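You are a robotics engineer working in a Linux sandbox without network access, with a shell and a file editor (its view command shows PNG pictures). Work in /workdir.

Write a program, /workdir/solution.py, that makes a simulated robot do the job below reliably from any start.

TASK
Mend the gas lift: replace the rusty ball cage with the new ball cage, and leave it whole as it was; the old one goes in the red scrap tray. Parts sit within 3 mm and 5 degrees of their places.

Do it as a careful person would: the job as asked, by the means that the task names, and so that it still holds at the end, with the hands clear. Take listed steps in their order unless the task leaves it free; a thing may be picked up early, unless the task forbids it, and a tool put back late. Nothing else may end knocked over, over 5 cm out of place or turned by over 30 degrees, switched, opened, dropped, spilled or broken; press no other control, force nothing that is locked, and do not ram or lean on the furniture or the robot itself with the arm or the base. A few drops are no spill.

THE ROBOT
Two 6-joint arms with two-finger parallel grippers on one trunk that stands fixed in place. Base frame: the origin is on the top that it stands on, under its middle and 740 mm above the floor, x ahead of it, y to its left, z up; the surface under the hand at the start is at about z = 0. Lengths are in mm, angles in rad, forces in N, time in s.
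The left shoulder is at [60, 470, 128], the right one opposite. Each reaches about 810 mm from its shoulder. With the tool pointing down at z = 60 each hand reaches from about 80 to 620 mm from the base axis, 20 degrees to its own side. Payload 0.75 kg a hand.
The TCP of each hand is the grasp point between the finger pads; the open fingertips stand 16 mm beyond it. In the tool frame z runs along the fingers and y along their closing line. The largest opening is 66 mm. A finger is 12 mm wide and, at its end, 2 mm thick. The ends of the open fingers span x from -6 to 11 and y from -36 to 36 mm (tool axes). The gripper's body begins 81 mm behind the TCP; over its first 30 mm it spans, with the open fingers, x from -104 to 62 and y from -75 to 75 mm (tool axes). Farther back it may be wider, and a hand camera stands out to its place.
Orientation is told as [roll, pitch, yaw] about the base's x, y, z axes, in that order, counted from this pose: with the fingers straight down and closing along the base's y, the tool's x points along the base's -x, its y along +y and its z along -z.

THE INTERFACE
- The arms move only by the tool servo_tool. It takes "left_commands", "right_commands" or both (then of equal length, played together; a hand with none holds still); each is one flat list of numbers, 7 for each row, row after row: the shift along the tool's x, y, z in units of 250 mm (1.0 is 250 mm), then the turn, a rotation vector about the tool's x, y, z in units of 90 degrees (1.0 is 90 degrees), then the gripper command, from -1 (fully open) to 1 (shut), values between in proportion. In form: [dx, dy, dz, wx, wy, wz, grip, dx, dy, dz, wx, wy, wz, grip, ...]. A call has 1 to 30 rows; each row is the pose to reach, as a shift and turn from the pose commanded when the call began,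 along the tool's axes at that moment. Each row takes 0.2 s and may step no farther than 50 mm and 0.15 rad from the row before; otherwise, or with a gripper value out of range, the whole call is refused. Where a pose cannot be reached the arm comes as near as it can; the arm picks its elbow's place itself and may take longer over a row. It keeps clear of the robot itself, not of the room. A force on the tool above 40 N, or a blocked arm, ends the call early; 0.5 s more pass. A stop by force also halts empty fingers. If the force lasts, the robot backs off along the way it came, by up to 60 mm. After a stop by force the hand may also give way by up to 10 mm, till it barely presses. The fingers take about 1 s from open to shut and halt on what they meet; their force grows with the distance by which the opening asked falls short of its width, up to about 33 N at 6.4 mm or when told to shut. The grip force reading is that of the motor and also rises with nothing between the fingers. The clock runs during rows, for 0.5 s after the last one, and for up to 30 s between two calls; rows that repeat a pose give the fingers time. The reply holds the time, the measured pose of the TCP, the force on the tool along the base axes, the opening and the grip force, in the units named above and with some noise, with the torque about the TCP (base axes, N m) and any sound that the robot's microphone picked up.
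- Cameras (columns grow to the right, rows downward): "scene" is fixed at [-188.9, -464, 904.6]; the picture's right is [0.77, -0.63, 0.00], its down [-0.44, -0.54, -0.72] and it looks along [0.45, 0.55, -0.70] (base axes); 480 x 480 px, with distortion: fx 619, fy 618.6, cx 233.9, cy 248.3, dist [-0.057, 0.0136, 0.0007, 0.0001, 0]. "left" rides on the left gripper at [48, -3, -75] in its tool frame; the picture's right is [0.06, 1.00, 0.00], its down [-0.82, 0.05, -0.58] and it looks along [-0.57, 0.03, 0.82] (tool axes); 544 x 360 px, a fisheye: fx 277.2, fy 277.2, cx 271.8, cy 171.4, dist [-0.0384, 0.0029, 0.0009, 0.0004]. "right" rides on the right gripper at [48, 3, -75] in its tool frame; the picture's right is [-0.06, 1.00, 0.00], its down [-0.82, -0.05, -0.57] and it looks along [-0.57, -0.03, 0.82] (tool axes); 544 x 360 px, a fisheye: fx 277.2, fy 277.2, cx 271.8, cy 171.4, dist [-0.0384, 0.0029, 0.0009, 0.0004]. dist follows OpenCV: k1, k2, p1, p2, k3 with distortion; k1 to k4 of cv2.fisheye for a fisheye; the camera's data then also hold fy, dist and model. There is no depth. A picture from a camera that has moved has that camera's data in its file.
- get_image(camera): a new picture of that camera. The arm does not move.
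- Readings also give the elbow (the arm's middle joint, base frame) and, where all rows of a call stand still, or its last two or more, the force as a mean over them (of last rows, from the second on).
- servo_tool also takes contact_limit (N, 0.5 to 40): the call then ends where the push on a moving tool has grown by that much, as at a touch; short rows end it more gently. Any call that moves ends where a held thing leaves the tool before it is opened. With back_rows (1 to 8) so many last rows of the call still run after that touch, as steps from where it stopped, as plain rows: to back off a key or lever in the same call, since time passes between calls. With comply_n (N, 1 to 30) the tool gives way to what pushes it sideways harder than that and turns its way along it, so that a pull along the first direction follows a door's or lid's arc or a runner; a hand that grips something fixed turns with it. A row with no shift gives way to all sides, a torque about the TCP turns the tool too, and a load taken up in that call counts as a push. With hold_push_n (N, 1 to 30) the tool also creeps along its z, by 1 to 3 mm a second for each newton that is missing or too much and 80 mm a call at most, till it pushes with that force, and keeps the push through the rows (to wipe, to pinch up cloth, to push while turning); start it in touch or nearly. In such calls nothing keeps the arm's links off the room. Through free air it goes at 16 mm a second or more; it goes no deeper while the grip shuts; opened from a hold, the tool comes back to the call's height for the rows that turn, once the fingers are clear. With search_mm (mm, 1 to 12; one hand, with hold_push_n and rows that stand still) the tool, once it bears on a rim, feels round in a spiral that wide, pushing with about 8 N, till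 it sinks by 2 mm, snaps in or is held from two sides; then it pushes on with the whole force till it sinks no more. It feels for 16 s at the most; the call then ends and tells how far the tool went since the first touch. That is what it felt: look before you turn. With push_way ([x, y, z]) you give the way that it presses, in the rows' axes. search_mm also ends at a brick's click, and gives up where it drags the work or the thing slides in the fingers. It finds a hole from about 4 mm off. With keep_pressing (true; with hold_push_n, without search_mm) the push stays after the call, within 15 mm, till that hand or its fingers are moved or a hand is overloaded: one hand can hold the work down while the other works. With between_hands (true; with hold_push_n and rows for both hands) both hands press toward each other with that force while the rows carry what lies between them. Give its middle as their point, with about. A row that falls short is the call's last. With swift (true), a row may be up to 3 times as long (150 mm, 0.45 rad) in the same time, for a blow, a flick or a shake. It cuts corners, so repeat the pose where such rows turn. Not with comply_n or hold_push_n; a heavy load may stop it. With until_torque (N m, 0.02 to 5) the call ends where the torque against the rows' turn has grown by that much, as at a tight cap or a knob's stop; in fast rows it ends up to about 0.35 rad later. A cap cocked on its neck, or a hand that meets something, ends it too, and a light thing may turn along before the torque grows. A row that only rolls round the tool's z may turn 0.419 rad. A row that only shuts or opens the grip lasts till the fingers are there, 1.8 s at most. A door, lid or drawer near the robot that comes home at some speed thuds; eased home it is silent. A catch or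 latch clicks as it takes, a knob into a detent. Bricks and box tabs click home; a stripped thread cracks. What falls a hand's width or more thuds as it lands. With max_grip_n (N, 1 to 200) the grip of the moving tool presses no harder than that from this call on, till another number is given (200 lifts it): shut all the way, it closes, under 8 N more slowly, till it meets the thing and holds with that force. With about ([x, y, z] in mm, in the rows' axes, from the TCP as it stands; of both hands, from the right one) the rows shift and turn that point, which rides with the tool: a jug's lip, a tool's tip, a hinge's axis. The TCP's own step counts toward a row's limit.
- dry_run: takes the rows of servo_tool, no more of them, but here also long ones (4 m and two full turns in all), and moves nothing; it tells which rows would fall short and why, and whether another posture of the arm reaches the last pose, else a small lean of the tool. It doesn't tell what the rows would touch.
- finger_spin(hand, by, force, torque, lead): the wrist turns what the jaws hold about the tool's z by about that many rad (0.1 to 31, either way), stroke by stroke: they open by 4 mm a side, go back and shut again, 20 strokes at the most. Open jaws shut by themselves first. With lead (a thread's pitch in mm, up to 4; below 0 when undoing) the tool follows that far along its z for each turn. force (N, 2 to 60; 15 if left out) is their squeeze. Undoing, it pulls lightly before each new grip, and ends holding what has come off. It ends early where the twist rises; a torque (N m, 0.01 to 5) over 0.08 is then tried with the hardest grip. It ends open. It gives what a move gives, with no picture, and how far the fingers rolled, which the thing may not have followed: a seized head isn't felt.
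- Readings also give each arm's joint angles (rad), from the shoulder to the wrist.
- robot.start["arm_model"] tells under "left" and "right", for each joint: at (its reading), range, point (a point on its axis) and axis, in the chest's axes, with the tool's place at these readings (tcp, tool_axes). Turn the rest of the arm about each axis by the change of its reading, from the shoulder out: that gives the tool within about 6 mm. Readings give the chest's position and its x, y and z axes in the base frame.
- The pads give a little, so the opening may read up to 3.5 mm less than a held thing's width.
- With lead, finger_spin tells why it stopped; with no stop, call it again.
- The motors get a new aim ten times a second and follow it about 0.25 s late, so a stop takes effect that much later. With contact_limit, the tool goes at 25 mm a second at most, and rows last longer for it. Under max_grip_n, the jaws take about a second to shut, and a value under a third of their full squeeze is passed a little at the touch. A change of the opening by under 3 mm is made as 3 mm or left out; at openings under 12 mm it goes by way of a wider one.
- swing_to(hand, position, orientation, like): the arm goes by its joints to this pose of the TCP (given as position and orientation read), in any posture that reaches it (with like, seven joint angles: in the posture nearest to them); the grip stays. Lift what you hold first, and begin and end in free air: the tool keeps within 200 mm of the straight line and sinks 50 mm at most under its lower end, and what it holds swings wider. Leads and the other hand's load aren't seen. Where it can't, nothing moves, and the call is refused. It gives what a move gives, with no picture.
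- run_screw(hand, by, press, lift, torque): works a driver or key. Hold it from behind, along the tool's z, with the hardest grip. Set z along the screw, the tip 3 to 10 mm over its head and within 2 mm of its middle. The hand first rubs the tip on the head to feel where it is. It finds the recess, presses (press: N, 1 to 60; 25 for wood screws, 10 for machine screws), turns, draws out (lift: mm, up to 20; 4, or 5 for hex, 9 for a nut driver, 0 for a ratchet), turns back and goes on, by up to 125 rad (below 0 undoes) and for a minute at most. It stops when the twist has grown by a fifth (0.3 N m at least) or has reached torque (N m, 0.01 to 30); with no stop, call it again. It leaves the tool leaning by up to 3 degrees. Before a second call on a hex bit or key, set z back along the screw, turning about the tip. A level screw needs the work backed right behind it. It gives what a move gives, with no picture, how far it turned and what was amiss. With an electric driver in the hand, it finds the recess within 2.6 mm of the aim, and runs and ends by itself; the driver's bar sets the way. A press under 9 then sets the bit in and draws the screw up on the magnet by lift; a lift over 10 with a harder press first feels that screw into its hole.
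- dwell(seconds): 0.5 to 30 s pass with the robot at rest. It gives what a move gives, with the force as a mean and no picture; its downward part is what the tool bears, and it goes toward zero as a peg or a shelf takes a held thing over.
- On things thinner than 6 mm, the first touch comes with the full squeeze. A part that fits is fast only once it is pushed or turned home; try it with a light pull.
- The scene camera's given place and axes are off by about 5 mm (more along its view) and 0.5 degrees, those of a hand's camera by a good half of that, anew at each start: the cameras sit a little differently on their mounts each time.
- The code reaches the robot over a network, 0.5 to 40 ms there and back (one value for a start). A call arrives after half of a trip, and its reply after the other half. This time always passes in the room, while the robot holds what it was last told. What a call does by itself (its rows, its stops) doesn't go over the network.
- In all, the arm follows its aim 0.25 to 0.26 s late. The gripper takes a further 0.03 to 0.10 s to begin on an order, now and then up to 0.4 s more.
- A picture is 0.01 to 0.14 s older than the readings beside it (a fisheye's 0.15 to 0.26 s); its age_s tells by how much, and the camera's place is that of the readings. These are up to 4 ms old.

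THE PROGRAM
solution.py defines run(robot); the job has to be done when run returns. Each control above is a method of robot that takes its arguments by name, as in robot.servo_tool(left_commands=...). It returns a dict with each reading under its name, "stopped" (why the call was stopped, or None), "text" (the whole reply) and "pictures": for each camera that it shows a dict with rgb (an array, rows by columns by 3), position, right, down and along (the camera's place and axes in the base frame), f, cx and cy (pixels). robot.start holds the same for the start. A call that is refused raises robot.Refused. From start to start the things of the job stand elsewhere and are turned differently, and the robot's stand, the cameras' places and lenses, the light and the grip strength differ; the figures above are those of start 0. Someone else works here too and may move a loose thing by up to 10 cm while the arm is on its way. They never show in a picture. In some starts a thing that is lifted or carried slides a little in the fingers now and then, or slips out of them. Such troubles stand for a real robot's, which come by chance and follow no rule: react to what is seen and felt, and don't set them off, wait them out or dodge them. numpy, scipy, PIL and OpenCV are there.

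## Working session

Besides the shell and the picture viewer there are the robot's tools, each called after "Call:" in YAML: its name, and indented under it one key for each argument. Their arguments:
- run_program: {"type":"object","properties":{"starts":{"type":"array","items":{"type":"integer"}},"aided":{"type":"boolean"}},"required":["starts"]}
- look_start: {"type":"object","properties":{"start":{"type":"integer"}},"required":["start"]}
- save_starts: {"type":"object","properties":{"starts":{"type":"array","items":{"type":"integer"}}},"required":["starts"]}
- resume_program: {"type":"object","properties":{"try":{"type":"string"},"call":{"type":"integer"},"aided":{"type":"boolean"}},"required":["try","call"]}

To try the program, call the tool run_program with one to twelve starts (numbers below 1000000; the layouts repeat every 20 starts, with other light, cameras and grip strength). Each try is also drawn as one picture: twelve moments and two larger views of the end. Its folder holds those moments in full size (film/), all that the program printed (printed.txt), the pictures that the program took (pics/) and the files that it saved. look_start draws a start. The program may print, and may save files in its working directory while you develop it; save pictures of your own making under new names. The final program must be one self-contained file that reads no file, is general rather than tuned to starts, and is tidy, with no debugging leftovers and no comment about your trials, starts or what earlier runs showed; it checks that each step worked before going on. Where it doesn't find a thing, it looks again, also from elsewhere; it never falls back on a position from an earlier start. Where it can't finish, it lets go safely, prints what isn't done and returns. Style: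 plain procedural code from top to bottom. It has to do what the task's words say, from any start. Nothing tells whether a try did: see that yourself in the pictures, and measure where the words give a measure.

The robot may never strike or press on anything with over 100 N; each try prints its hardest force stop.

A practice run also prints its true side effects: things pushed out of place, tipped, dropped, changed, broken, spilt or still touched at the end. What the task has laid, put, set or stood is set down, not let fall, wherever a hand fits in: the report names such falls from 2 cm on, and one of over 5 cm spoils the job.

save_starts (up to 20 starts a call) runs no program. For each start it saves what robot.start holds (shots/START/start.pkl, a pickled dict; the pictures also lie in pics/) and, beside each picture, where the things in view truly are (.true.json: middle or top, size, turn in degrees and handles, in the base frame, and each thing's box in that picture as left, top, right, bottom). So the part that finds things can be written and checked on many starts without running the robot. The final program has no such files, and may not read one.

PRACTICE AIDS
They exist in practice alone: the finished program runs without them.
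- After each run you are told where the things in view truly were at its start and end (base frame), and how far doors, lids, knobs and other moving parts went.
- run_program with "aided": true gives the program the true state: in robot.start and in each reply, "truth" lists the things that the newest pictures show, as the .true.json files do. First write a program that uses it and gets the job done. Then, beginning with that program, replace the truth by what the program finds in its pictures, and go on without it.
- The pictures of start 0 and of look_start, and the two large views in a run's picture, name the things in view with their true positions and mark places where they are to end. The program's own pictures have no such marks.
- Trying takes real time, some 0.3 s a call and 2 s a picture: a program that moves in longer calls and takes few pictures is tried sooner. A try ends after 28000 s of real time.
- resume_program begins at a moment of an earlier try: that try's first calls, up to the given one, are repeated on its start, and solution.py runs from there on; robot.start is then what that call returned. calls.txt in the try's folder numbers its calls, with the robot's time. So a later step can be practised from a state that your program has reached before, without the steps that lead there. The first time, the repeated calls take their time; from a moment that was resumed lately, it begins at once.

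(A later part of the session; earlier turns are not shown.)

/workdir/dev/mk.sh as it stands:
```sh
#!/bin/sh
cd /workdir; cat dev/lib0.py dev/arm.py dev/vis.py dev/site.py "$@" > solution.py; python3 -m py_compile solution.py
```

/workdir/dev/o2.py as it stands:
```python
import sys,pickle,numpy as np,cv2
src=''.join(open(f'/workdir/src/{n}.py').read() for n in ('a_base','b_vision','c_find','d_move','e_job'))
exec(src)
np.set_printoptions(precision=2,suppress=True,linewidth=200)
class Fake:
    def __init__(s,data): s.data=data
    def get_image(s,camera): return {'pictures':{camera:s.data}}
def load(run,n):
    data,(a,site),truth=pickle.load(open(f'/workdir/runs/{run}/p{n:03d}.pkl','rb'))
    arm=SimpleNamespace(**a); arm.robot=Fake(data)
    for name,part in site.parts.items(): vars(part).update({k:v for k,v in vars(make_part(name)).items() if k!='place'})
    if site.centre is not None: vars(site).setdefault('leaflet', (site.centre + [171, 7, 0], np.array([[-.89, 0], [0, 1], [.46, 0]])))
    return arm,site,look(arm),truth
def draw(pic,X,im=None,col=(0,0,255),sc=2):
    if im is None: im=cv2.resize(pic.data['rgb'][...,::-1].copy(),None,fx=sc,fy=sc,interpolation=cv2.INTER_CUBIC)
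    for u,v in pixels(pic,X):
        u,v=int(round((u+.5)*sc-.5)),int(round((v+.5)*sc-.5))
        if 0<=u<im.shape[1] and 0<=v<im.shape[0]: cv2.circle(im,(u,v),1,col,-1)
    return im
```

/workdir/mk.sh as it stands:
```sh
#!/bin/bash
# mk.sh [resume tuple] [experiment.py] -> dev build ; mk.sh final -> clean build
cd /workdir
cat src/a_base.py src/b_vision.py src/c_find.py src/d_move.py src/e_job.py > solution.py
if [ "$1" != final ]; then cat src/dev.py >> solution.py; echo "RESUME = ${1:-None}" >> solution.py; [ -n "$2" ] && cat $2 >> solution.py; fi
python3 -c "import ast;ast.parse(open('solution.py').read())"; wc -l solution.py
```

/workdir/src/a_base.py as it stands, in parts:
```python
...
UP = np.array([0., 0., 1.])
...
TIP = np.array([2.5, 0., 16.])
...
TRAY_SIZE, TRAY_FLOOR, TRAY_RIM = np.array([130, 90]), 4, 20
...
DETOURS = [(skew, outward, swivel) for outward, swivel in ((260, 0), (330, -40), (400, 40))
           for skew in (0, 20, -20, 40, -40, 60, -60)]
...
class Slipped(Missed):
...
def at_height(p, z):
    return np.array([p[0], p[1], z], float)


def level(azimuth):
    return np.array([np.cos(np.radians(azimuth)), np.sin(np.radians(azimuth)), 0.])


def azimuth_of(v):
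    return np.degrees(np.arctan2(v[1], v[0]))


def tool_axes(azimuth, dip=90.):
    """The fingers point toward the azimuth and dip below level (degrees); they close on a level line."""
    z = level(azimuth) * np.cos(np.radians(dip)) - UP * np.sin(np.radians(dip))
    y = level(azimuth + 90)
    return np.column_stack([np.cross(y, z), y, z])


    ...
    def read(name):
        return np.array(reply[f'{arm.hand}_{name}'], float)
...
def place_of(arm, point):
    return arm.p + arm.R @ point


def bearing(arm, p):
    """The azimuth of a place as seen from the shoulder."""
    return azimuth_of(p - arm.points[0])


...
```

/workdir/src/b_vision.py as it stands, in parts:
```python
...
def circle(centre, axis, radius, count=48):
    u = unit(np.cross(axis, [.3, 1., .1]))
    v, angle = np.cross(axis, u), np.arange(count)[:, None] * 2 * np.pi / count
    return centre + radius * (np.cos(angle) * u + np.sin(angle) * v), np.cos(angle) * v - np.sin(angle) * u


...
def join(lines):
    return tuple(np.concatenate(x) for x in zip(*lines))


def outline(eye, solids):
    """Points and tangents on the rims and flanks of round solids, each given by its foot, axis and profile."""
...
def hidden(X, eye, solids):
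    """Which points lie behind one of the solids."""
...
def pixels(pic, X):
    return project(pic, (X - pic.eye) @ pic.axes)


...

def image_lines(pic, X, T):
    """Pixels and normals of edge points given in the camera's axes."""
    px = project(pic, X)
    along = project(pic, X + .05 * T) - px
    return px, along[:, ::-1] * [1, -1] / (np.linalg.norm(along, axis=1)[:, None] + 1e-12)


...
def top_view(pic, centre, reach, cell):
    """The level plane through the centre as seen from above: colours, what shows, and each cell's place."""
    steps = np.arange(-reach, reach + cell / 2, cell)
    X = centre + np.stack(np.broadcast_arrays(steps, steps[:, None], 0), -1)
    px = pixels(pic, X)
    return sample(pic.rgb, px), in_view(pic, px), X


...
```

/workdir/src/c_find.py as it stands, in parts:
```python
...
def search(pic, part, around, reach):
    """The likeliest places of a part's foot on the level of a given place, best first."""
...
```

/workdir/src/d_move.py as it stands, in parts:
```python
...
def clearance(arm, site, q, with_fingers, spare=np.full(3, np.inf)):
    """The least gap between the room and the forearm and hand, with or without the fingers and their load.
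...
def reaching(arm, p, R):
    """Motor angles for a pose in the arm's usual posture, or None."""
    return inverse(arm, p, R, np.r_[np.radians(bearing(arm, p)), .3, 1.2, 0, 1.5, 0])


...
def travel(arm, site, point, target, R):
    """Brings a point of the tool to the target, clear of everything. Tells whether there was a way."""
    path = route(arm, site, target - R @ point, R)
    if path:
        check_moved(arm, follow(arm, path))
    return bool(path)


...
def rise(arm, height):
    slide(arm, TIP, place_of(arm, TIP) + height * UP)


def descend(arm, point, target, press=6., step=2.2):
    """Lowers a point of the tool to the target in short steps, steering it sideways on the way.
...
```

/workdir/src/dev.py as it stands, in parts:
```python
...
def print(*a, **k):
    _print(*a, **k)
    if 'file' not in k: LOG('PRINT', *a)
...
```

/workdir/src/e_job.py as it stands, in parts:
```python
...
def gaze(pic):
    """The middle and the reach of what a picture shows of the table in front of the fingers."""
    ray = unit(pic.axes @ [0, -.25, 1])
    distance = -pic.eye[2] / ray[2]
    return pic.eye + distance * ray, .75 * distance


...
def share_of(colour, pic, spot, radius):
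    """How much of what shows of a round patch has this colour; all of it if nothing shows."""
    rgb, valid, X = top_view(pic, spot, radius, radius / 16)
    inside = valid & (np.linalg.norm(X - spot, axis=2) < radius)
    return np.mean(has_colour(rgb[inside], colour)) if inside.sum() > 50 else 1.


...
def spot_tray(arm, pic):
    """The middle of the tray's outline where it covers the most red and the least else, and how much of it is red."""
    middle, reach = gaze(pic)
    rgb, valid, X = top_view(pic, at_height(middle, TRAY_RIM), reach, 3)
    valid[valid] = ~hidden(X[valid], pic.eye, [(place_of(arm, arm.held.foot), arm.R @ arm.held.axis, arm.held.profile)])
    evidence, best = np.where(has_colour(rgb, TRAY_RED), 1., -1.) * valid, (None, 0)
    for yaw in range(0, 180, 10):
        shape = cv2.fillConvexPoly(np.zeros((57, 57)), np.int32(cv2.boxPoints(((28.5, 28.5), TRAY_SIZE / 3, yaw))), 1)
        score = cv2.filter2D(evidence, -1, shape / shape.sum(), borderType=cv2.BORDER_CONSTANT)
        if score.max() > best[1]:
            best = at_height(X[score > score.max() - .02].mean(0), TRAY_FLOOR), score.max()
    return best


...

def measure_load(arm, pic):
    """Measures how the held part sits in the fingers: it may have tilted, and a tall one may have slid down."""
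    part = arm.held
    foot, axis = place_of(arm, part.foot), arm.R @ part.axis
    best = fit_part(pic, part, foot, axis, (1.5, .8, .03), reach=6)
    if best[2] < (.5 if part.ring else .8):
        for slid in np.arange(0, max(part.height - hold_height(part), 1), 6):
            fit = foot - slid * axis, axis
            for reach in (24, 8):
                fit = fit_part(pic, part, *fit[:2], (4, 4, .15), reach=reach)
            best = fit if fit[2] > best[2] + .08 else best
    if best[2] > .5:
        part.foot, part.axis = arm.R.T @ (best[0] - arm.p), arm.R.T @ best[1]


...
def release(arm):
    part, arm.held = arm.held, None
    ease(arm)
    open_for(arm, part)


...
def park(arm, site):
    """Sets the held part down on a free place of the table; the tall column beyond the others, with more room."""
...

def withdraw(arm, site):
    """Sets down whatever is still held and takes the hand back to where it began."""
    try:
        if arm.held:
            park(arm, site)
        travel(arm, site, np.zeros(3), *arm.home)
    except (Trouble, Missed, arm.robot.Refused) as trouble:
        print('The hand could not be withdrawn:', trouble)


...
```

View /workdir/runs/049_start135/film.png

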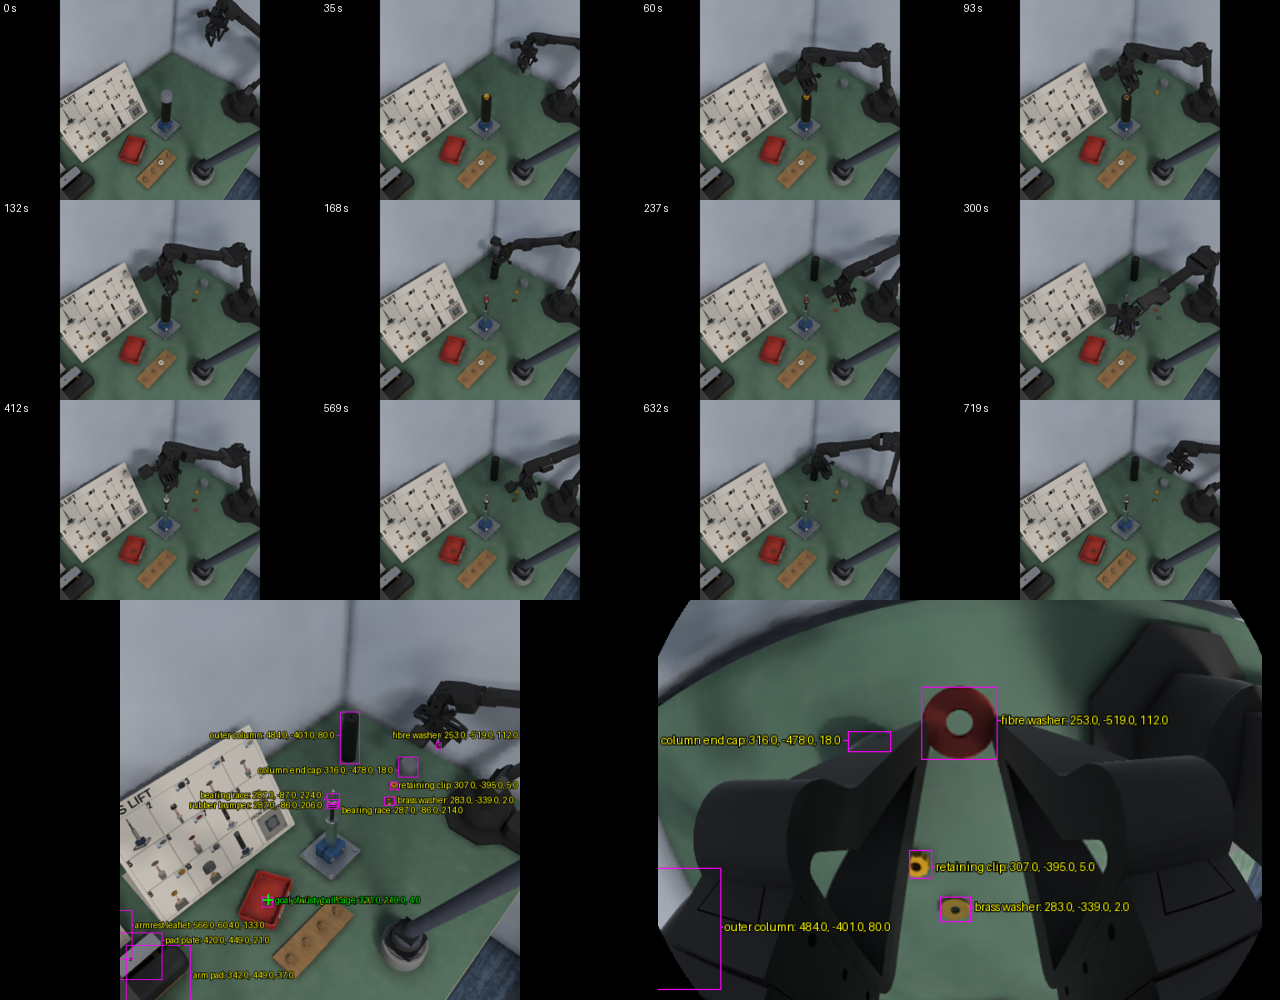

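```bash
cd /workdir && cat > /tmp/d135.py <<'E'
exec(open('/workdir/dev/o2.py').read())
arm,site,pic,truth=load('049_start135',43)
print('dip',np.degrees(np.arctan2(-arm.R[2,2],arm.R[:2,2]@level(bearing(arm,arm.p))[:2])),'swivel',azimuth_of(arm.R[:,1])-90-bearing(arm,arm.p))
t=np.array([174.8,-293.1,1.6])
for dip in (90,105):
  for swivel in range(-100,101,20):
    R=tool_axes(bearing(arm,t)+swivel,dip)
    P=[reaching(arm,t+z*UP-R@TIP,R) for z in (0,-12,35,70)]
    print(dip,swivel,[None if q is None else round(clearance(arm,site,q,False)) for q in P], None if P[0] is None else round(clearance(arm,site,P[0],True,t)))
arm,site,pic,truth=load('049_start135',44)
im=draw(pic,circle(np.array([223.8,-288,0]),UP,22)[0]); cv2.imwrite('/workdir/v/out.png',im)
E
python3 /tmp/d135.py
```

```text
dip 105.5760752164348 swivel -0.1507943899011508
90 -100 [49, 59, 22, 2] 49
90 -80 [50, 60, 23, 2] 50
90 -60 [50, 61, 23, 3] 50
90 -40 [51, 61, 24, 4] 51
90 -20 [51, 62, 24, 4] 51
90 0 [51, 62, 24, 4] 51
90 20 [51, 62, 24, 4] 51
90 40 [51, 62, 24, 3] 51
90 60 [50, 61, 23, 3] 50
90 80 [50, 60, 22, 2] 50
90 100 [49, 60, 22, 1] 49
105 -100 [53, 55, 30, 13] 53
105 -80 [65, 55, 44, 26] 65
105 -60 [65, 54, 55, 38] 61
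105 -40 [56, 52, 65, 47] 55
105 -20 [40, 35, 63, 54] 40
105 0 [50, 46, 71, 57] 50
105 20 [47, 43, 68, 55] 47
105 40 [41, 36, 64, 48] 41
105 60 [64, 61, 58, 35] 64
105 80 [73, 75, 42, 18] 73
105 100 [56, 69, 23, -2] 56
```

View /workdir/v/out.png

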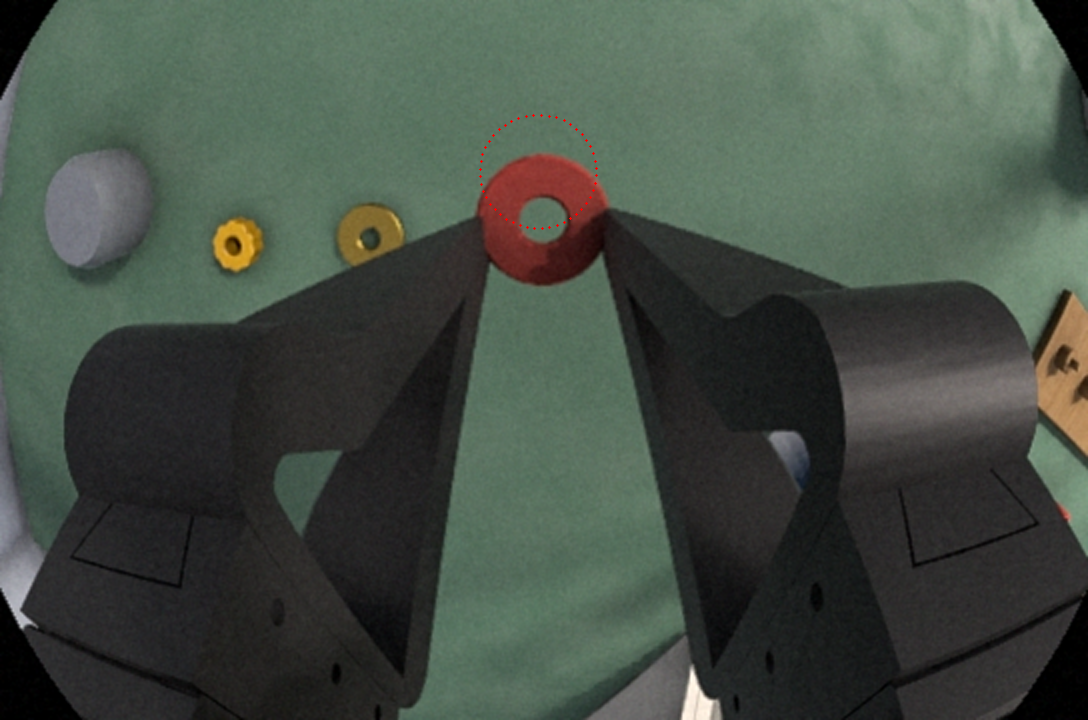

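```bash
cd /workdir && python3 - <<'E'
def sub(f,a,b):
    s=open(f).read(); assert s.count(a)==1,(f,a); open(f,'w').write(s.replace(a,b))
sub('src/b_vision.py','''def image_lines(pic, X, T):''','''def mask_load(arm, pic):
    """Masks the held part too."""
    part = arm.held
    rim = outline(pic.eye, [(place_of(arm, part.foot), arm.R @ part.axis, np.array(part.profile) + [2, 0])])[0]
    cv2.fillConvexPoly(pic.mask, cv2.convexHull(np.round(pixels(pic, rim)).astype(np.int32)), 1)


def image_lines(pic, X, T):''')
sub('src/e_job.py','''    middle, reach = gaze(pic)
    rgb, valid, X = top_view(pic, at_height(middle, TRAY_RIM), reach, 3)
    valid[valid] = ~hidden(X[valid], pic.eye, [(place_of(arm, arm.held.foot), arm.R @ arm.held.axis, arm.held.profile)])
''','''    mask_load(arm, pic)
    middle, reach = gaze(pic)
    rgb, valid, X = top_view(pic, at_height(middle, TRAY_RIM), reach, 3)
''')
sub('src/e_job.py','''    measure_load(arm, pic)
    if part.dip == 90 and share_of''','''    measure_load(arm, pic)
    mask_load(arm, pic)
    if part.dip == 90 and share_of''')
sub('src/e_job.py','''def withdraw(arm, site):
    """Sets down whatever is still held and takes the hand back to where it began."""
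    try:
        if arm.held:
            park(arm, site)
        travel(arm, site, np.zeros(3), *arm.home)
    except (Trouble, Missed, arm.robot.Refused) as trouble:
        print('The hand could not be withdrawn:', trouble)
''','''def lower_here(arm, site):
    """Sets the held part down on whatever is below it."""
    part = arm.held
    descend(arm, part.foot, at_height(place_of(arm, part.foot), -16))
    release(arm)
    rise(arm, part.height + 25)


def withdraw(arm, site):
    """Sets down whatever is still held and takes the hand back to where it began."""
    for put_away in (park, lower_here):
        try:
            if arm.held:
                put_away(arm, site)
            return travel(arm, site, np.zeros(3), *arm.home)
        except (Trouble, Missed, arm.robot.Refused) as trouble:
            print('The hand could not be withdrawn:', trouble)
''')
E
cat > /tmp/ml.py <<'E'
exec(open('/workdir/dev/o2.py').read())
import glob,re
for n in (44,45,53):
    arm,site,pic,truth=load('049_start135',n); spot=at_height(place_of(arm,arm.held.foot),0)
    measure_load(arm,pic); mask_load(arm,pic); print(share_of(site.table,pic,spot-5*level(bearing(arm,spot)),22))
# trays and set-down patches of the last batch
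for d in sorted(glob.glob('/workdir/runs/049_start*')):
    L=open(d+'/log.txt').read().split('\n'); out=[]; n=None
    for l in L:
        m=re.search(r'look p(\d+)',l)
        if m: n=int(m.group(1))
        if '] tray ' in l:
            arm,site,pic,truth=load(d.split('/')[-1],n); s,sh=spot_tray(arm,pic)
            old=l.split('] tray ')[1]
            out.append(f"{old} -> {None if s is None else s[:2].round()} {sh:.2f}")
    print(d[-8:],' | '.join(out))
E
python3 /tmp/ml.py; ./mk.sh "('049_start135',406,9,14)"
```

```text
1.0
1.0
1.0
start135 [279.7 -19.7   4.0] 0.01 -> [280. -20.] 0.01 | [308.6 114.9   4.0] 0.35 -> [309. 115.] 0.35 | [306.9 155.3   4.0] 0.08 -> [307. 155.] 0.08 | [ 226.7 -122.8    4.0] 0.00 -> [ 227. -123.] 0.00 | [ 418.4 -312.4    4.0] 0.00 -> [ 434. -301.] 0.00 | [307.6 157.0   4.0] 0.08 -> [308. 157.] 0.08 | [ 217.6 -255.5    4.0] 0.00 -> [ 218. -256.] 0.00 | [ 333.4 -390.9    4.0] 0.00 -> [ 328. -393.] 0.00 | [ 324.6 -451.4    4.0] 0.00 -> [ 328. -450.] 0.00 | [ 573.7 -406.4    4.0] 0.00 -> [ 567. -413.] 0.00 | [308.7 122.3   4.0] 0.40 -> [309. 122.] 0.40 | [297.7 123.2   4.0] 0.64 -> [298. 123.] 0.59
start137 [304.2 102.6   4.0] 0.05 -> [305. 102.] 0.06 | [295.0  94.3   4.0] 0.84 -> [295.  94.] 0.84
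start142 [265.4 -59.2   4.0] 0.01 -> [265. -59.] 0.01 | [286.5  95.8   4.0] 0.87 -> [286.  96.] 0.87 | [293.9 101.2   4.0] 0.52 -> [294. 101.] 0.48
start143 [260.5  70.0   4.0] 0.29 -> [261.  70.] 0.29 | [256.3  66.0   4.0] 0.84 -> [256.  66.] 0.84 | [264.6  69.5   4.0] 0.47 -> [265.  70.] 0.42
start144 [277.9  95.1   4.0] 0.23 -> [278.  95.] 0.23 | [269.7  89.3   4.0] 0.93 -> [270.  89.] 0.93 | [286.9 101.3   4.0] 0.43 -> [287. 101.] 0.37
start145 [239.5 103.1   4.0] 0.29 -> [239. 103.] 0.29 | [236.4  96.6   4.0] 0.76 -> [236.  97.] 0.76 | [236.6 109.2   4.0] 0.50 -> [237. 109.] 0.46
start146 [343.9  76.6   4.0] 0.22 -> [341.  86.] 0.16 | [351.7  62.1   4.0] 0.71 -> [352.  62.] 0.71 | [350.8  66.1   4.0] 0.59 -> [351.  66.] 0.55
start147 [342.3  65.3   4.0] 0.18 -> [343.  66.] 0.14 | [341.4  59.5   4.0] 0.55 -> [341.  60.] 0.55 | [344.1  64.9   4.0] 0.49 -> [344.  66.] 0.43
start149 [219.1 121.4   4.0] 0.28 -> [219. 121.] 0.28 | [226.5 124.8   4.0] 0.55 -> [226. 125.] 0.55
start151 [217.1  75.3   4.0] 0.67 -> [217.  75.] 0.67
start156 [394.6   0.5   4.0] 0.27 -> [395.   1.] 0.19 | [408.0  -0.6   4.0] 0.39 -> [408.  -1.] 0.39 | [397.7   3.1   4.0] 0.91 -> [398.   3.] 0.91 | [394.6   1.9   4.0] 0.64 -> [395.   2.] 0.60
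start158 [288.4  84.5   4.0] 0.16 -> [288.  84.] 0.16 | [289.9  62.2   4.0] 0.87 -> [290.  62.] 0.87 | [294.1  58.7   4.0] 0.62 -> [294.  59.] 0.58
1418 solution.py
```

Call:
resume_program:
  try: "049_start135"
  call: 406
  aided: true

```text
start 135: the program ran to its end; ended at 839 s after 382 calls; force stops 0; side effects: none; picture: runs/050_start135/film.png
truly, at the start (base frame, mm): new ball cage middle [167.0, 83.0, 22.0], turned -90.0 degrees; outer column middle [287.0, -87.0, 153.0], turned -90.0 degrees; column end cap middle [287.0, -86.0, 243.0], turned -90.0 degrees; red scrap tray top [310.0, 119.0, 4.0], turned -66.0 degrees; arm pad middle [342.0, 449.0, 37.0], turned -90.0 degrees; pad plate middle [420.0, 449.0, 21.0], turned -90.0 degrees; armrest leaflet middle [566.0, 604.0, 133.0], turned -90.0 degrees; armrest column middle [367.0, 835.0, 105.0], turned -90.0 degrees
truly, at the end (base frame, mm): new ball cage middle [287.0, -87.0, 219.0], turned -109.0 degrees; outer column middle [287.0, -86.0, 153.0], turned -90.0 degrees; column end cap middle [287.0, -86.0, 243.0], turned -88.0 degrees; rusty ball cage middle [309.0, 120.0, 7.0], turned -108.0 degrees; red scrap tray top [311.0, 119.0, 4.0], turned -65.0 degrees; arm pad middle [342.0, 449.0, 37.0], turned -90.0 degrees; pad plate middle [420.0, 449.0, 21.0], turned -90.0 degrees; armrest leaflet middle [566.0, 604.0, 133.0], turned -90.0 degrees; armrest column middle [367.0, 835.0, 105.0], turned -90.0 degrees
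fibre washer: it sits askew in the fingers or jams, and needs a new hold; trying again
```

```bash
cd /workdir && rm -rf src_v11 && cp -r src src_v11 && ./mk.sh
```

```text
1418 solution.py
```

Call:
run_program:
  starts: [160,161,162,163,164,165,166,167,168,169,170,171]
  aided: true

```text
start 160: the program ran to its end; ended at 858 s after 774 calls; force stops 0; side effects: none; picture: runs/051_start160/film.png
truly, at the start (base frame, mm): new ball cage middle [167.0, 12.0, 22.0], turned -90.0 degrees; outer column middle [287.0, -157.0, 153.0], turned -90.0 degrees; column end cap middle [287.0, -157.0, 243.0], turned -90.0 degrees; red scrap tray top [313.0, -16.0, 4.0], turned -108.0 degrees; arm pad middle [342.0, 378.0, 37.0], turned -90.0 degrees; pad plate middle [420.0, 378.0, 21.0], turned -90.0 degrees; armrest leaflet middle [566.0, 533.0, 133.0], turned -90.0 degrees; armrest column middle [367.0, 764.0, 105.0], turned -90.0 degrees; height trigger middle [227.0, 738.0, 31.0], turned -90.0 degrees; post collar middle [292.0, 778.0, 24.0], turned -90.0 degrees
truly, at the end (base frame, mm): new ball cage middle [287.0, -157.0, 219.0], turned -107.0 degrees; outer column middle [287.0, -157.0, 153.0], turned -85.0 degrees; column end cap middle [287.0, -157.0, 243.0], turned -87.0 degrees; rusty ball cage middle [315.0, -20.0, 7.0], turned -156.0 degrees; red scrap tray top [313.0, -21.0, 4.0], turned -108.0 degrees; arm pad middle [342.0, 378.0, 37.0], turned -90.0 degrees; pad plate middle [420.0, 378.0, 21.0], turned -90.0 degrees; armrest leaflet middle [566.0, 533.0, 133.0], turned -90.0 degrees; armrest column middle [367.0, 764.0, 105.0], turned -90.0 degrees; height trigger middle [227.0, 738.0, 31.0], turned -90.0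 degrees; post collar middle [292.0, 778.0, 24.0], turned -90.0 degrees
fibre washer: it is not on the lift; trying again
Done: the new ball cage is in, the lift is whole, and the rusty cage lies in the scrap tray.

start 161: the program ran to its end; ended at 938 s after 910 calls; force stops 0; side effects: none; picture: runs/051_start161/film.png
truly, at the start (base frame, mm): new ball cage middle [238.0, 12.0, 22.0], turned -90.0 degrees; outer column middle [358.0, -157.0, 153.0], turned -90.0 degrees; column end cap middle [358.0, -157.0, 243.0], turned -90.0 degrees; red scrap tray top [366.0, -19.0, 4.0], turned -95.0 degrees; arm pad middle [413.0, 378.0, 37.0], turned -90.0 degrees; pad plate middle [491.0, 378.0, 21.0], turned -90.0 degrees; height trigger middle [298.0, 738.0, 31.0], turned -90.0 degrees; armrest column middle [438.0, 764.0, 105.0], turned -90.0 degrees; armrest leaflet middle [637.0, 533.0, 133.0], turned -90.0 degrees; post collar middle [363.0, 778.0, 24.0], turned -90.0 degrees
truly, at the end (base frame, mm): new ball cage middle [358.0, -158.0, 219.0], turned -111.0 degrees; outer column middle [358.0, -157.0, 153.0], turned -86.0 degrees; column end cap middle [358.0, -157.0, 243.0], turned -89.0 degrees; rusty ball cage middle [368.0, -20.0, 7.0], turned -79.0 degrees; red scrap tray top [366.0, -18.0, 4.0], turned -95.0 degrees; arm pad middle [413.0, 378.0, 37.0], turned -90.0 degrees; pad plate middle [491.0, 378.0, 21.0], turned -90.0 degrees; height trigger middle [298.0, 738.0, 31.0], turned -90.0 degrees; armrest column middle [438.0, 764.0, 105.0], turned -90.0 degrees; armrest leaflet middle [637.0, 533.0, 133.0], turned -90.0 degrees; post collar middle [363.0, 778.0, 24.0], turned -90.0 degrees
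fibre washer: it is not on the lift; trying again
brass washer: it sits askew in the fingers or jams, and needs a new hold; trying again
Done: the new ball cage is in, the lift is whole, and the rusty cage lies in the scrap tray.

start 162: the program ran to its end; ended at 801 s after 755 calls; force stops 0; side effects: none; picture: runs/051_start162/film.png
truly, at the start (base frame, mm): new ball cage middle [167.0, 83.0, 22.0], turned -90.0 degrees; outer column middle [287.0, -87.0, 153.0], turned -90.0 degrees; column end cap middle [287.0, -86.0, 243.0], turned -90.0 degrees; red scrap tray top [287.0, 102.0, 4.0], turned -59.0 degrees; arm pad middle [342.0, 449.0, 37.0], turned -90.0 degrees; pad plate middle [420.0, 449.0, 21.0], turned -90.0 degrees; armrest leaflet middle [566.0, 604.0, 133.0], turned -90.0 degrees; armrest column middle [367.0, 835.0, 105.0], turned -90.0 degrees
truly, at the end (base frame, mm): new ball cage middle [287.0, -87.0, 219.0], turned -102.0 degrees; outer column middle [287.0, -86.0, 153.0], turned -86.0 degrees; column end cap middle [287.0, -86.0, 243.0], turned -89.0 degrees; rusty ball cage middle [291.0, 98.0, 7.0], turned -109.0 degrees; red scrap tray top [292.0, 97.0, 4.0], turned -59.0 degrees; arm pad middle [342.0, 449.0, 37.0], turned -90.0 degrees; pad plate middle [420.0, 449.0, 21.0], turned -90.0 degrees; armrest leaflet middle [566.0, 604.0, 133.0], turned -90.0 degrees; armrest column middle [367.0, 835.0, 105.0], turned -90.0 degrees
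Done: the new ball cage is in, the lift is whole, and the rusty cage lies in the scrap tray.

start 163: the program ran to its end; ended at 855 s after 796 calls; force stops 0; side effects: none; picture: runs/051_start163/film.png
truly, at the start (base frame, mm): new ball cage middle [167.0, 12.0, 22.0], turned -90.0 degrees; outer column middle [287.0, -157.0, 153.0], turned -90.0 degrees; column end cap middle [287.0, -157.0, 243.0], turned -90.0 degrees; red scrap tray top [264.0, 73.0, 4.0], turned -101.0 degrees; arm pad middle [342.0, 378.0, 37.0], turned -90.0 degrees; pad plate middle [420.0, 378.0, 21.0], turned -90.0 degrees; armrest leaflet middle [566.0, 533.0, 133.0], turned -90.0 degrees; armrest column middle [367.0, 764.0, 105.0], turned -90.0 degrees; height trigger middle [227.0, 738.0, 31.0], turned -90.0 degrees; post collar middle [292.0, 778.0, 24.0], turned -90.0 degrees
truly, at the end (base frame, mm): new ball cage middle [288.0, -157.0, 219.0], turned -106.0 degrees; outer column middle [287.0, -157.0, 153.0], turned -88.0 degrees; column end cap middle [287.0, -157.0, 243.0], turned -83.0 degrees; rusty ball cage middle [269.0, 72.0, 7.0], turned -80.0 degrees; red scrap tray top [267.0, 71.0, 4.0], turned -101.0 degrees; arm pad middle [342.0, 378.0, 37.0], turned -90.0 degrees; pad plate middle [420.0, 378.0, 21.0], turned -90.0 degrees; armrest leaflet middle [566.0, 533.0, 133.0], turned -90.0 degrees; armrest column middle [367.0, 764.0, 105.0], turned -90.0 degrees; height trigger middle [227.0, 738.0, 31.0], turned -90.0 degrees; post collar middle [292.0, 778.0, 24.0], turned -90.0 degrees
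fibre washer: it is not on the lift; trying again
rusty cage: the fingers did not shut squarely on it (22.6 mm); trying again
Done: the new ball cage is in, the lift is whole, and the rusty cage lies in the scrap tray.

start 164: the program ran to its end; ended at 819 s after 787 calls; force stops 0; side effects: none; picture: runs/051_start164/film.png
truly, at the start (base frame, mm): new ball cage middle [167.0, 83.0, 22.0], turned -90.0 degrees; outer column middle [287.0, -87.0, 153.0], turned -90.0 degrees; column end cap middle [287.0, -86.0, 243.0], turned -90.0 degrees; red scrap tray top [296.0, 99.0, 4.0], turned -121.0 degrees; arm pad middle [342.0, 449.0, 37.0], turned -90.0 degrees; pad plate middle [420.0, 449.0, 21.0], turned -90.0 degrees; armrest leaflet middle [566.0, 604.0, 133.0], turned -90.0 degrees; armrest column middle [367.0, 835.0, 105.0], turned -90.0 degrees
truly, at the end (base frame, mm): new ball cage middle [287.0, -87.0, 219.0], turned -103.0 degrees; outer column middle [288.0, -86.0, 153.0], turned -83.0 degrees; column end cap middle [288.0, -86.0, 243.0], turned -88.0 degrees; rusty ball cage middle [298.0, 94.0, 7.0], turned -113.0 degrees; red scrap tray top [301.0, 95.0, 4.0], turned -121.0 degrees; arm pad middle [342.0, 449.0, 37.0], turned -90.0 degrees; pad plate middle [420.0, 449.0, 21.0], turned -90.0 degrees; armrest leaflet middle [566.0, 604.0, 133.0], turned -90.0 degrees; armrest column middle [367.0, 835.0, 105.0], turned -90.0 degrees
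fibre washer: it is not on the lift; trying again
Done: the new ball cage is in, the lift is whole, and the rusty cage lies in the scrap tray.

start 165: the program ran to its end; ended at 508 s after 415 calls; force stops 0; side effects: lift cage old was dropped, not set down; picture: runs/051_start165/film.png
truly, at the start (base frame, mm): new ball cage middle [132.0, 47.0, 22.0], turned -90.0 degrees; outer column middle [252.0, -122.0, 153.0], turned -90.0 degrees; column end cap middle [252.0, -122.0, 243.0], turned -90.0 degrees; red scrap tray top [238.0, 99.0, 4.0], turned -76.0 degrees; arm pad middle [307.0, 413.0, 37.0], turned -90.0 degrees; pad plate middle [385.0, 413.0, 21.0], turned -90.0 degrees; armrest leaflet middle [531.0, 568.0, 133.0], turned -90.0 degrees; armrest column middle [332.0, 799.0, 105.0], turned -90.0 degrees; height trigger middle [192.0, 773.0, 31.0], turned -90.0 degrees
truly, at the end (base frame, mm): rubber bumper middle [252.0, -122.0, 206.0], turned -89.0 degrees; bearing race middle [252.0, -122.0, 214.0], turned -89.0 degrees; new ball cage middle [132.0, 47.0, 22.0], turned -90.0 degrees; bearing race middle [177.0, -260.0, 2.0], turned -92.0 degrees; fibre washer middle [225.0, -295.0, 2.0], turned -71.0 degrees; outer column middle [428.0, -287.0, 80.0], turned -124.0 degrees; brass washer middle [268.0, -347.0, 2.0], turned -122.0 degrees; retaining clip middle [293.0, -401.0, 5.0], turned -136.0 degrees; column end cap middle [303.0, -476.0, 18.0], turned -153.0 degrees; rusty ball cage middle [293.0, -132.0, 13.0], turned -166.0 degrees; red scrap tray top [238.0, 99.0, 4.0], turned -76.0 degrees; arm pad middle [307.0, 413.0, 37.0], turned -90.0 degrees; pad plate middle [385.0, 413.0, 21.0], turned -90.0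 degrees; armrest leaflet middle [531.0, 568.0, 133.0], turned -90.0 degrees; armrest column middle [332.0, 799.0, 105.0], turned -90.0 degrees; height trigger middle [192.0, 773.0, 31.0], turned -90.0 degrees
fibre washer: it is not on the lift; trying again
rusty cage: it slipped out of the fingers; trying again
Stopped: the rusty cage was not found within reach.
Not done: scrap the rusty cage, put on the new cage, put on the race, put on the fibre washer, put on the column, put on the brass washer, put on the clip, put on the cap

start 166: the program ran to its end; ended at 882 s after 865 calls; force stops 0; side effects: none; picture: runs/051_start166/film.png
truly, at the start (base frame, mm): new ball cage middle [238.0, 12.0, 22.0], turned -90.0 degrees; outer column middle [358.0, -157.0, 153.0], turned -90.0 degrees; column end cap middle [358.0, -157.0, 243.0], turned -90.0 degrees; red scrap tray top [352.0, 64.0, 4.0], turned -71.0 degrees; arm pad middle [413.0, 378.0, 37.0], turned -90.0 degrees; pad plate middle [491.0, 378.0, 21.0], turned -90.0 degrees; height trigger middle [298.0, 738.0, 31.0], turned -90.0 degrees; armrest column middle [438.0, 764.0, 105.0], turned -90.0 degrees; armrest leaflet middle [637.0, 533.0, 133.0], turned -90.0 degrees; post collar middle [363.0, 778.0, 24.0], turned -90.0 degrees
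truly, at the end (base frame, mm): new ball cage middle [358.0, -157.0, 219.0], turned -112.0 degrees; outer column middle [358.0, -157.0, 153.0], turned -88.0 degrees; column end cap middle [358.0, -157.0, 243.0], turned -89.0 degrees; rusty ball cage middle [355.0, 66.0, 7.0], turned -81.0 degrees; red scrap tray top [352.0, 64.0, 4.0], turned -71.0 degrees; arm pad middle [413.0, 378.0, 37.0], turned -90.0 degrees; pad plate middle [491.0, 378.0, 21.0], turned -90.0 degrees; height trigger middle [298.0, 738.0, 31.0], turned -90.0 degrees; armrest column middle [438.0, 764.0, 105.0], turned -90.0 degrees; armrest leaflet middle [637.0, 533.0, 133.0], turned -90.0 degrees; post collar middle [363.0, 778.0, 24.0], turned -90.0 degrees
column: it sits askew in the fingers or jams, and needs a new hold; trying again
Done: the new ball cage is in, the lift is whole, and the rusty cage lies in the scrap tray.

start 167: the program ran to its end; ended at 752 s after 731 calls; force stops 0; side effects: none; picture: runs/051_start167/film.png
truly, at the start (base frame, mm): new ball cage middle [238.0, 12.0, 22.0], turned -90.0 degrees; outer column middle [358.0, -157.0, 153.0], turned -90.0 degrees; column end cap middle [358.0, -157.0, 243.0], turned -90.0 degrees; red scrap tray top [345.0, 67.0, 4.0], turned -102.0 degrees; arm pad middle [413.0, 378.0, 37.0], turned -90.0 degrees; pad plate middle [491.0, 378.0, 21.0], turned -90.0 degrees; height trigger middle [298.0, 738.0, 31.0], turned -90.0 degrees; armrest column middle [438.0, 764.0, 105.0], turned -90.0 degrees; armrest leaflet middle [637.0, 533.0, 133.0], turned -90.0 degrees; post collar middle [363.0, 778.0, 24.0], turned -90.0 degrees
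truly, at the end (base frame, mm): new ball cage middle [358.0, -157.0, 219.0], turned -111.0 degrees; outer column middle [358.0, -157.0, 153.0], turned -87.0 degrees; column end cap middle [358.0, -157.0, 243.0], turned -89.0 degrees; rusty ball cage middle [344.0, 68.0, 7.0], turned -74.0 degrees; red scrap tray top [341.0, 67.0, 4.0], turned -102.0 degrees; arm pad middle [413.0, 378.0, 37.0], turned -90.0 degrees; pad plate middle [491.0, 378.0, 21.0], turned -90.0 degrees; height trigger middle [298.0, 738.0, 31.0], turned -90.0 degrees; armrest column middle [438.0, 764.0, 105.0], turned -90.0 degrees; armrest leaflet middle [637.0, 533.0, 133.0], turned -90.0 degrees; post collar middle [363.0, 778.0, 24.0], turned -90.0 degrees
Done: the new ball cage is in, the lift is whole, and the rusty cage lies in the scrap tray.

start 168: the program ran to its end; ended at 862 s after 812 calls; force stops 0; side effects: none; picture: runs/051_start168/film.png
truly, at the start (base frame, mm): new ball cage middle [132.0, 47.0, 22.0], turned -90.0 degrees; outer column middle [252.0, -122.0, 153.0], turned -90.0 degrees; column end cap middle [252.0, -122.0, 243.0], turned -90.0 degrees; red scrap tray top [243.0, 89.0, 4.0], turned -78.0 degrees; arm pad middle [307.0, 413.0, 37.0], turned -90.0 degrees; pad plate middle [385.0, 413.0, 21.0], turned -90.0 degrees; armrest leaflet middle [531.0, 568.0, 133.0], turned -90.0 degrees; armrest column middle [332.0, 799.0, 105.0], turned -90.0 degrees; height trigger middle [192.0, 773.0, 31.0], turned -90.0 degrees
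truly, at the end (base frame, mm): new ball cage middle [252.0, -121.0, 219.0], turned -139.0 degrees; outer column middle [252.0, -121.0, 153.0], turned -91.0 degrees; column end cap middle [252.0, -121.0, 243.0], turned -91.0 degrees; rusty ball cage middle [244.0, 91.0, 7.0], turned -104.0 degrees; red scrap tray top [243.0, 88.0, 4.0], turned -78.0 degrees; arm pad middle [307.0, 413.0, 37.0], turned -90.0 degrees; pad plate middle [385.0, 413.0, 21.0], turned -90.0 degrees; armrest leaflet middle [531.0, 568.0, 133.0], turned -90.0 degrees; armrest column middle [332.0, 799.0, 105.0], turned -90.0 degrees; height trigger middle [192.0, 773.0, 31.0], turned -90.0 degrees
fibre washer: it is not on the lift; trying again
Done: the new ball cage is in, the lift is whole, and the rusty cage lies in the scrap tray.

start 169: the program ran to its end; ended at 888 s after 818 calls; force stops 0; side effects: none; picture: runs/051_start169/film.png
truly, at the start (base frame, mm): new ball cage middle [96.0, 83.0, 22.0], turned -90.0 degrees; outer column middle [217.0, -87.0, 153.0], turned -90.0 degrees; column end cap middle [216.0, -86.0, 243.0], turned -90.0 degrees; red scrap tray top [208.0, 113.0, 4.0], turned -61.0 degrees; arm pad middle [271.0, 449.0, 37.0], turned -90.0 degrees; pad plate middle [349.0, 449.0, 21.0], turned -90.0 degrees; armrest leaflet middle [495.0, 604.0, 133.0], turned -90.0 degrees; armrest column middle [296.0, 835.0, 105.0], turned -90.0 degrees
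truly, at the end (base frame, mm): new ball cage middle [217.0, -87.0, 219.0], turned -70.0 degrees; outer column middle [216.0, -86.0, 153.0], turned -91.0 degrees; column end cap middle [216.0, -86.0, 243.0], turned -91.0 degrees; rusty ball cage middle [211.0, 109.0, 7.0], turned -120.0 degrees; red scrap tray top [212.0, 108.0, 4.0], turned -61.0 degrees; arm pad middle [271.0, 449.0, 37.0], turned -90.0 degrees; pad plate middle [349.0, 449.0, 21.0], turned -90.0 degrees; armrest leaflet middle [495.0, 604.0, 133.0], turned -90.0 degrees; armrest column middle [296.0, 835.0, 105.0], turned -90.0 degrees
fibre washer: it is not on the lift; trying again
race: it sits askew in the fingers or jams, and needs a new hold; trying again
Done: the new ball cage is in, the lift is whole, and the rusty cage lies in the scrap tray.

start 170: the program ran to its end; ended at 308 s after 253 calls; force stops 0; side effects: none; picture: runs/051_start170/film.png
truly, at the start (base frame, mm): new ball cage middle [167.0, 12.0, 22.0], turned -90.0 degrees; outer column middle [287.0, -157.0, 153.0], turned -90.0 degrees; column end cap middle [287.0, -157.0, 243.0], turned -90.0 degrees; red scrap tray top [304.0, 9.0, 4.0], turned -57.0 degrees; arm pad middle [342.0, 378.0, 37.0], turned -90.0 degrees; pad plate middle [420.0, 378.0, 21.0], turned -90.0 degrees; armrest leaflet middle [566.0, 533.0, 133.0], turned -90.0 degrees; armrest column middle [367.0, 764.0, 105.0], turned -90.0 degrees; height trigger middle [227.0, 738.0, 31.0], turned -90.0 degrees; post collar middle [292.0, 778.0, 24.0], turned -90.0 degrees
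truly, at the end (base frame, mm): rubber bumper middle [287.0, -157.0, 206.0], turned -90.0 degrees; bearing race middle [287.0, -157.0, 214.0], turned -90.0 degrees; new ball cage middle [167.0, 12.0, 22.0], turned -90.0 degrees; bearing race middle [287.0, -157.0, 224.0], turned -90.0 degrees; outer column middle [432.0, -278.0, 80.0], turned -115.0 degrees; brass washer middle [275.0, -340.0, 2.0], turned -118.0 degrees; retaining clip middle [301.0, -395.0, 5.0], turned -132.0 degrees; column end cap middle [310.0, -472.0, 18.0], turned -144.0 degrees; rusty ball cage middle [287.0, -157.0, 219.0], turned -90.0 degrees; red scrap tray top [304.0, 9.0, 4.0], turned -57.0 degrees; arm pad middle [342.0, 378.0, 37.0], turned -90.0 degrees; pad plate middle [420.0, 378.0, 21.0], turned -90.0 degrees; armrest leaflet middle [566.0, 533.0, 133.0], turned -90.0 degrees; armrest column middle [367.0, 764.0, 105.0], turned -90.0 degrees; height trigger middle [227.0, 738.0, 31.0], turned -90.0 degrees; post collar middle [292.0, 778.0, 24.0], turned -90.0 degrees
fibre washer: it is not on the lift; trying again
Stopped: the fibre washer was not found within reach.
Not done: park the fibre washer, park the race, scrap the rusty cage, put on the new cage, put on the race, put on the fibre washer, put on the column, put on the brass washer, put on the clip, put on the cap

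start 171: the program ran to its end; ended at 810 s after 762 calls; force stops 0; side effects: none; picture: runs/051_start171/film.png
truly, at the start (base frame, mm): new ball cage middle [96.0, 83.0, 22.0], turned -90.0 degrees; outer column middle [217.0, -87.0, 153.0], turned -90.0 degrees; column end cap middle [216.0, -86.0, 243.0], turned -90.0 degrees; red scrap tray top [221.0, 69.0, 4.0], turned -118.0 degrees; arm pad middle [271.0, 449.0, 37.0], turned -90.0 degrees; pad plate middle [349.0, 449.0, 21.0], turned -90.0 degrees; armrest leaflet middle [495.0, 604.0, 133.0], turned -90.0 degrees; armrest column middle [296.0, 835.0, 105.0], turned -90.0 degrees
truly, at the end (base frame, mm): new ball cage middle [217.0, -87.0, 219.0], turned -89.0 degrees; outer column middle [216.0, -86.0, 153.0], turned -93.0 degrees; column end cap middle [216.0, -86.0, 243.0], turned -91.0 degrees; rusty ball cage middle [222.0, 69.0, 7.0], turned -165.0 degrees; red scrap tray top [221.0, 70.0, 4.0], turned -118.0 degrees; arm pad middle [271.0, 449.0, 37.0], turned -90.0 degrees; pad plate middle [349.0, 449.0, 21.0], turned -90.0 degrees; armrest leaflet middle [495.0, 604.0, 133.0], turned -90.0 degrees; armrest column middle [296.0, 835.0, 105.0], turned -90.0 degrees
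Done: the new ball cage is in, the lift is whole, and the rusty cage lies in the scrap tray.
```

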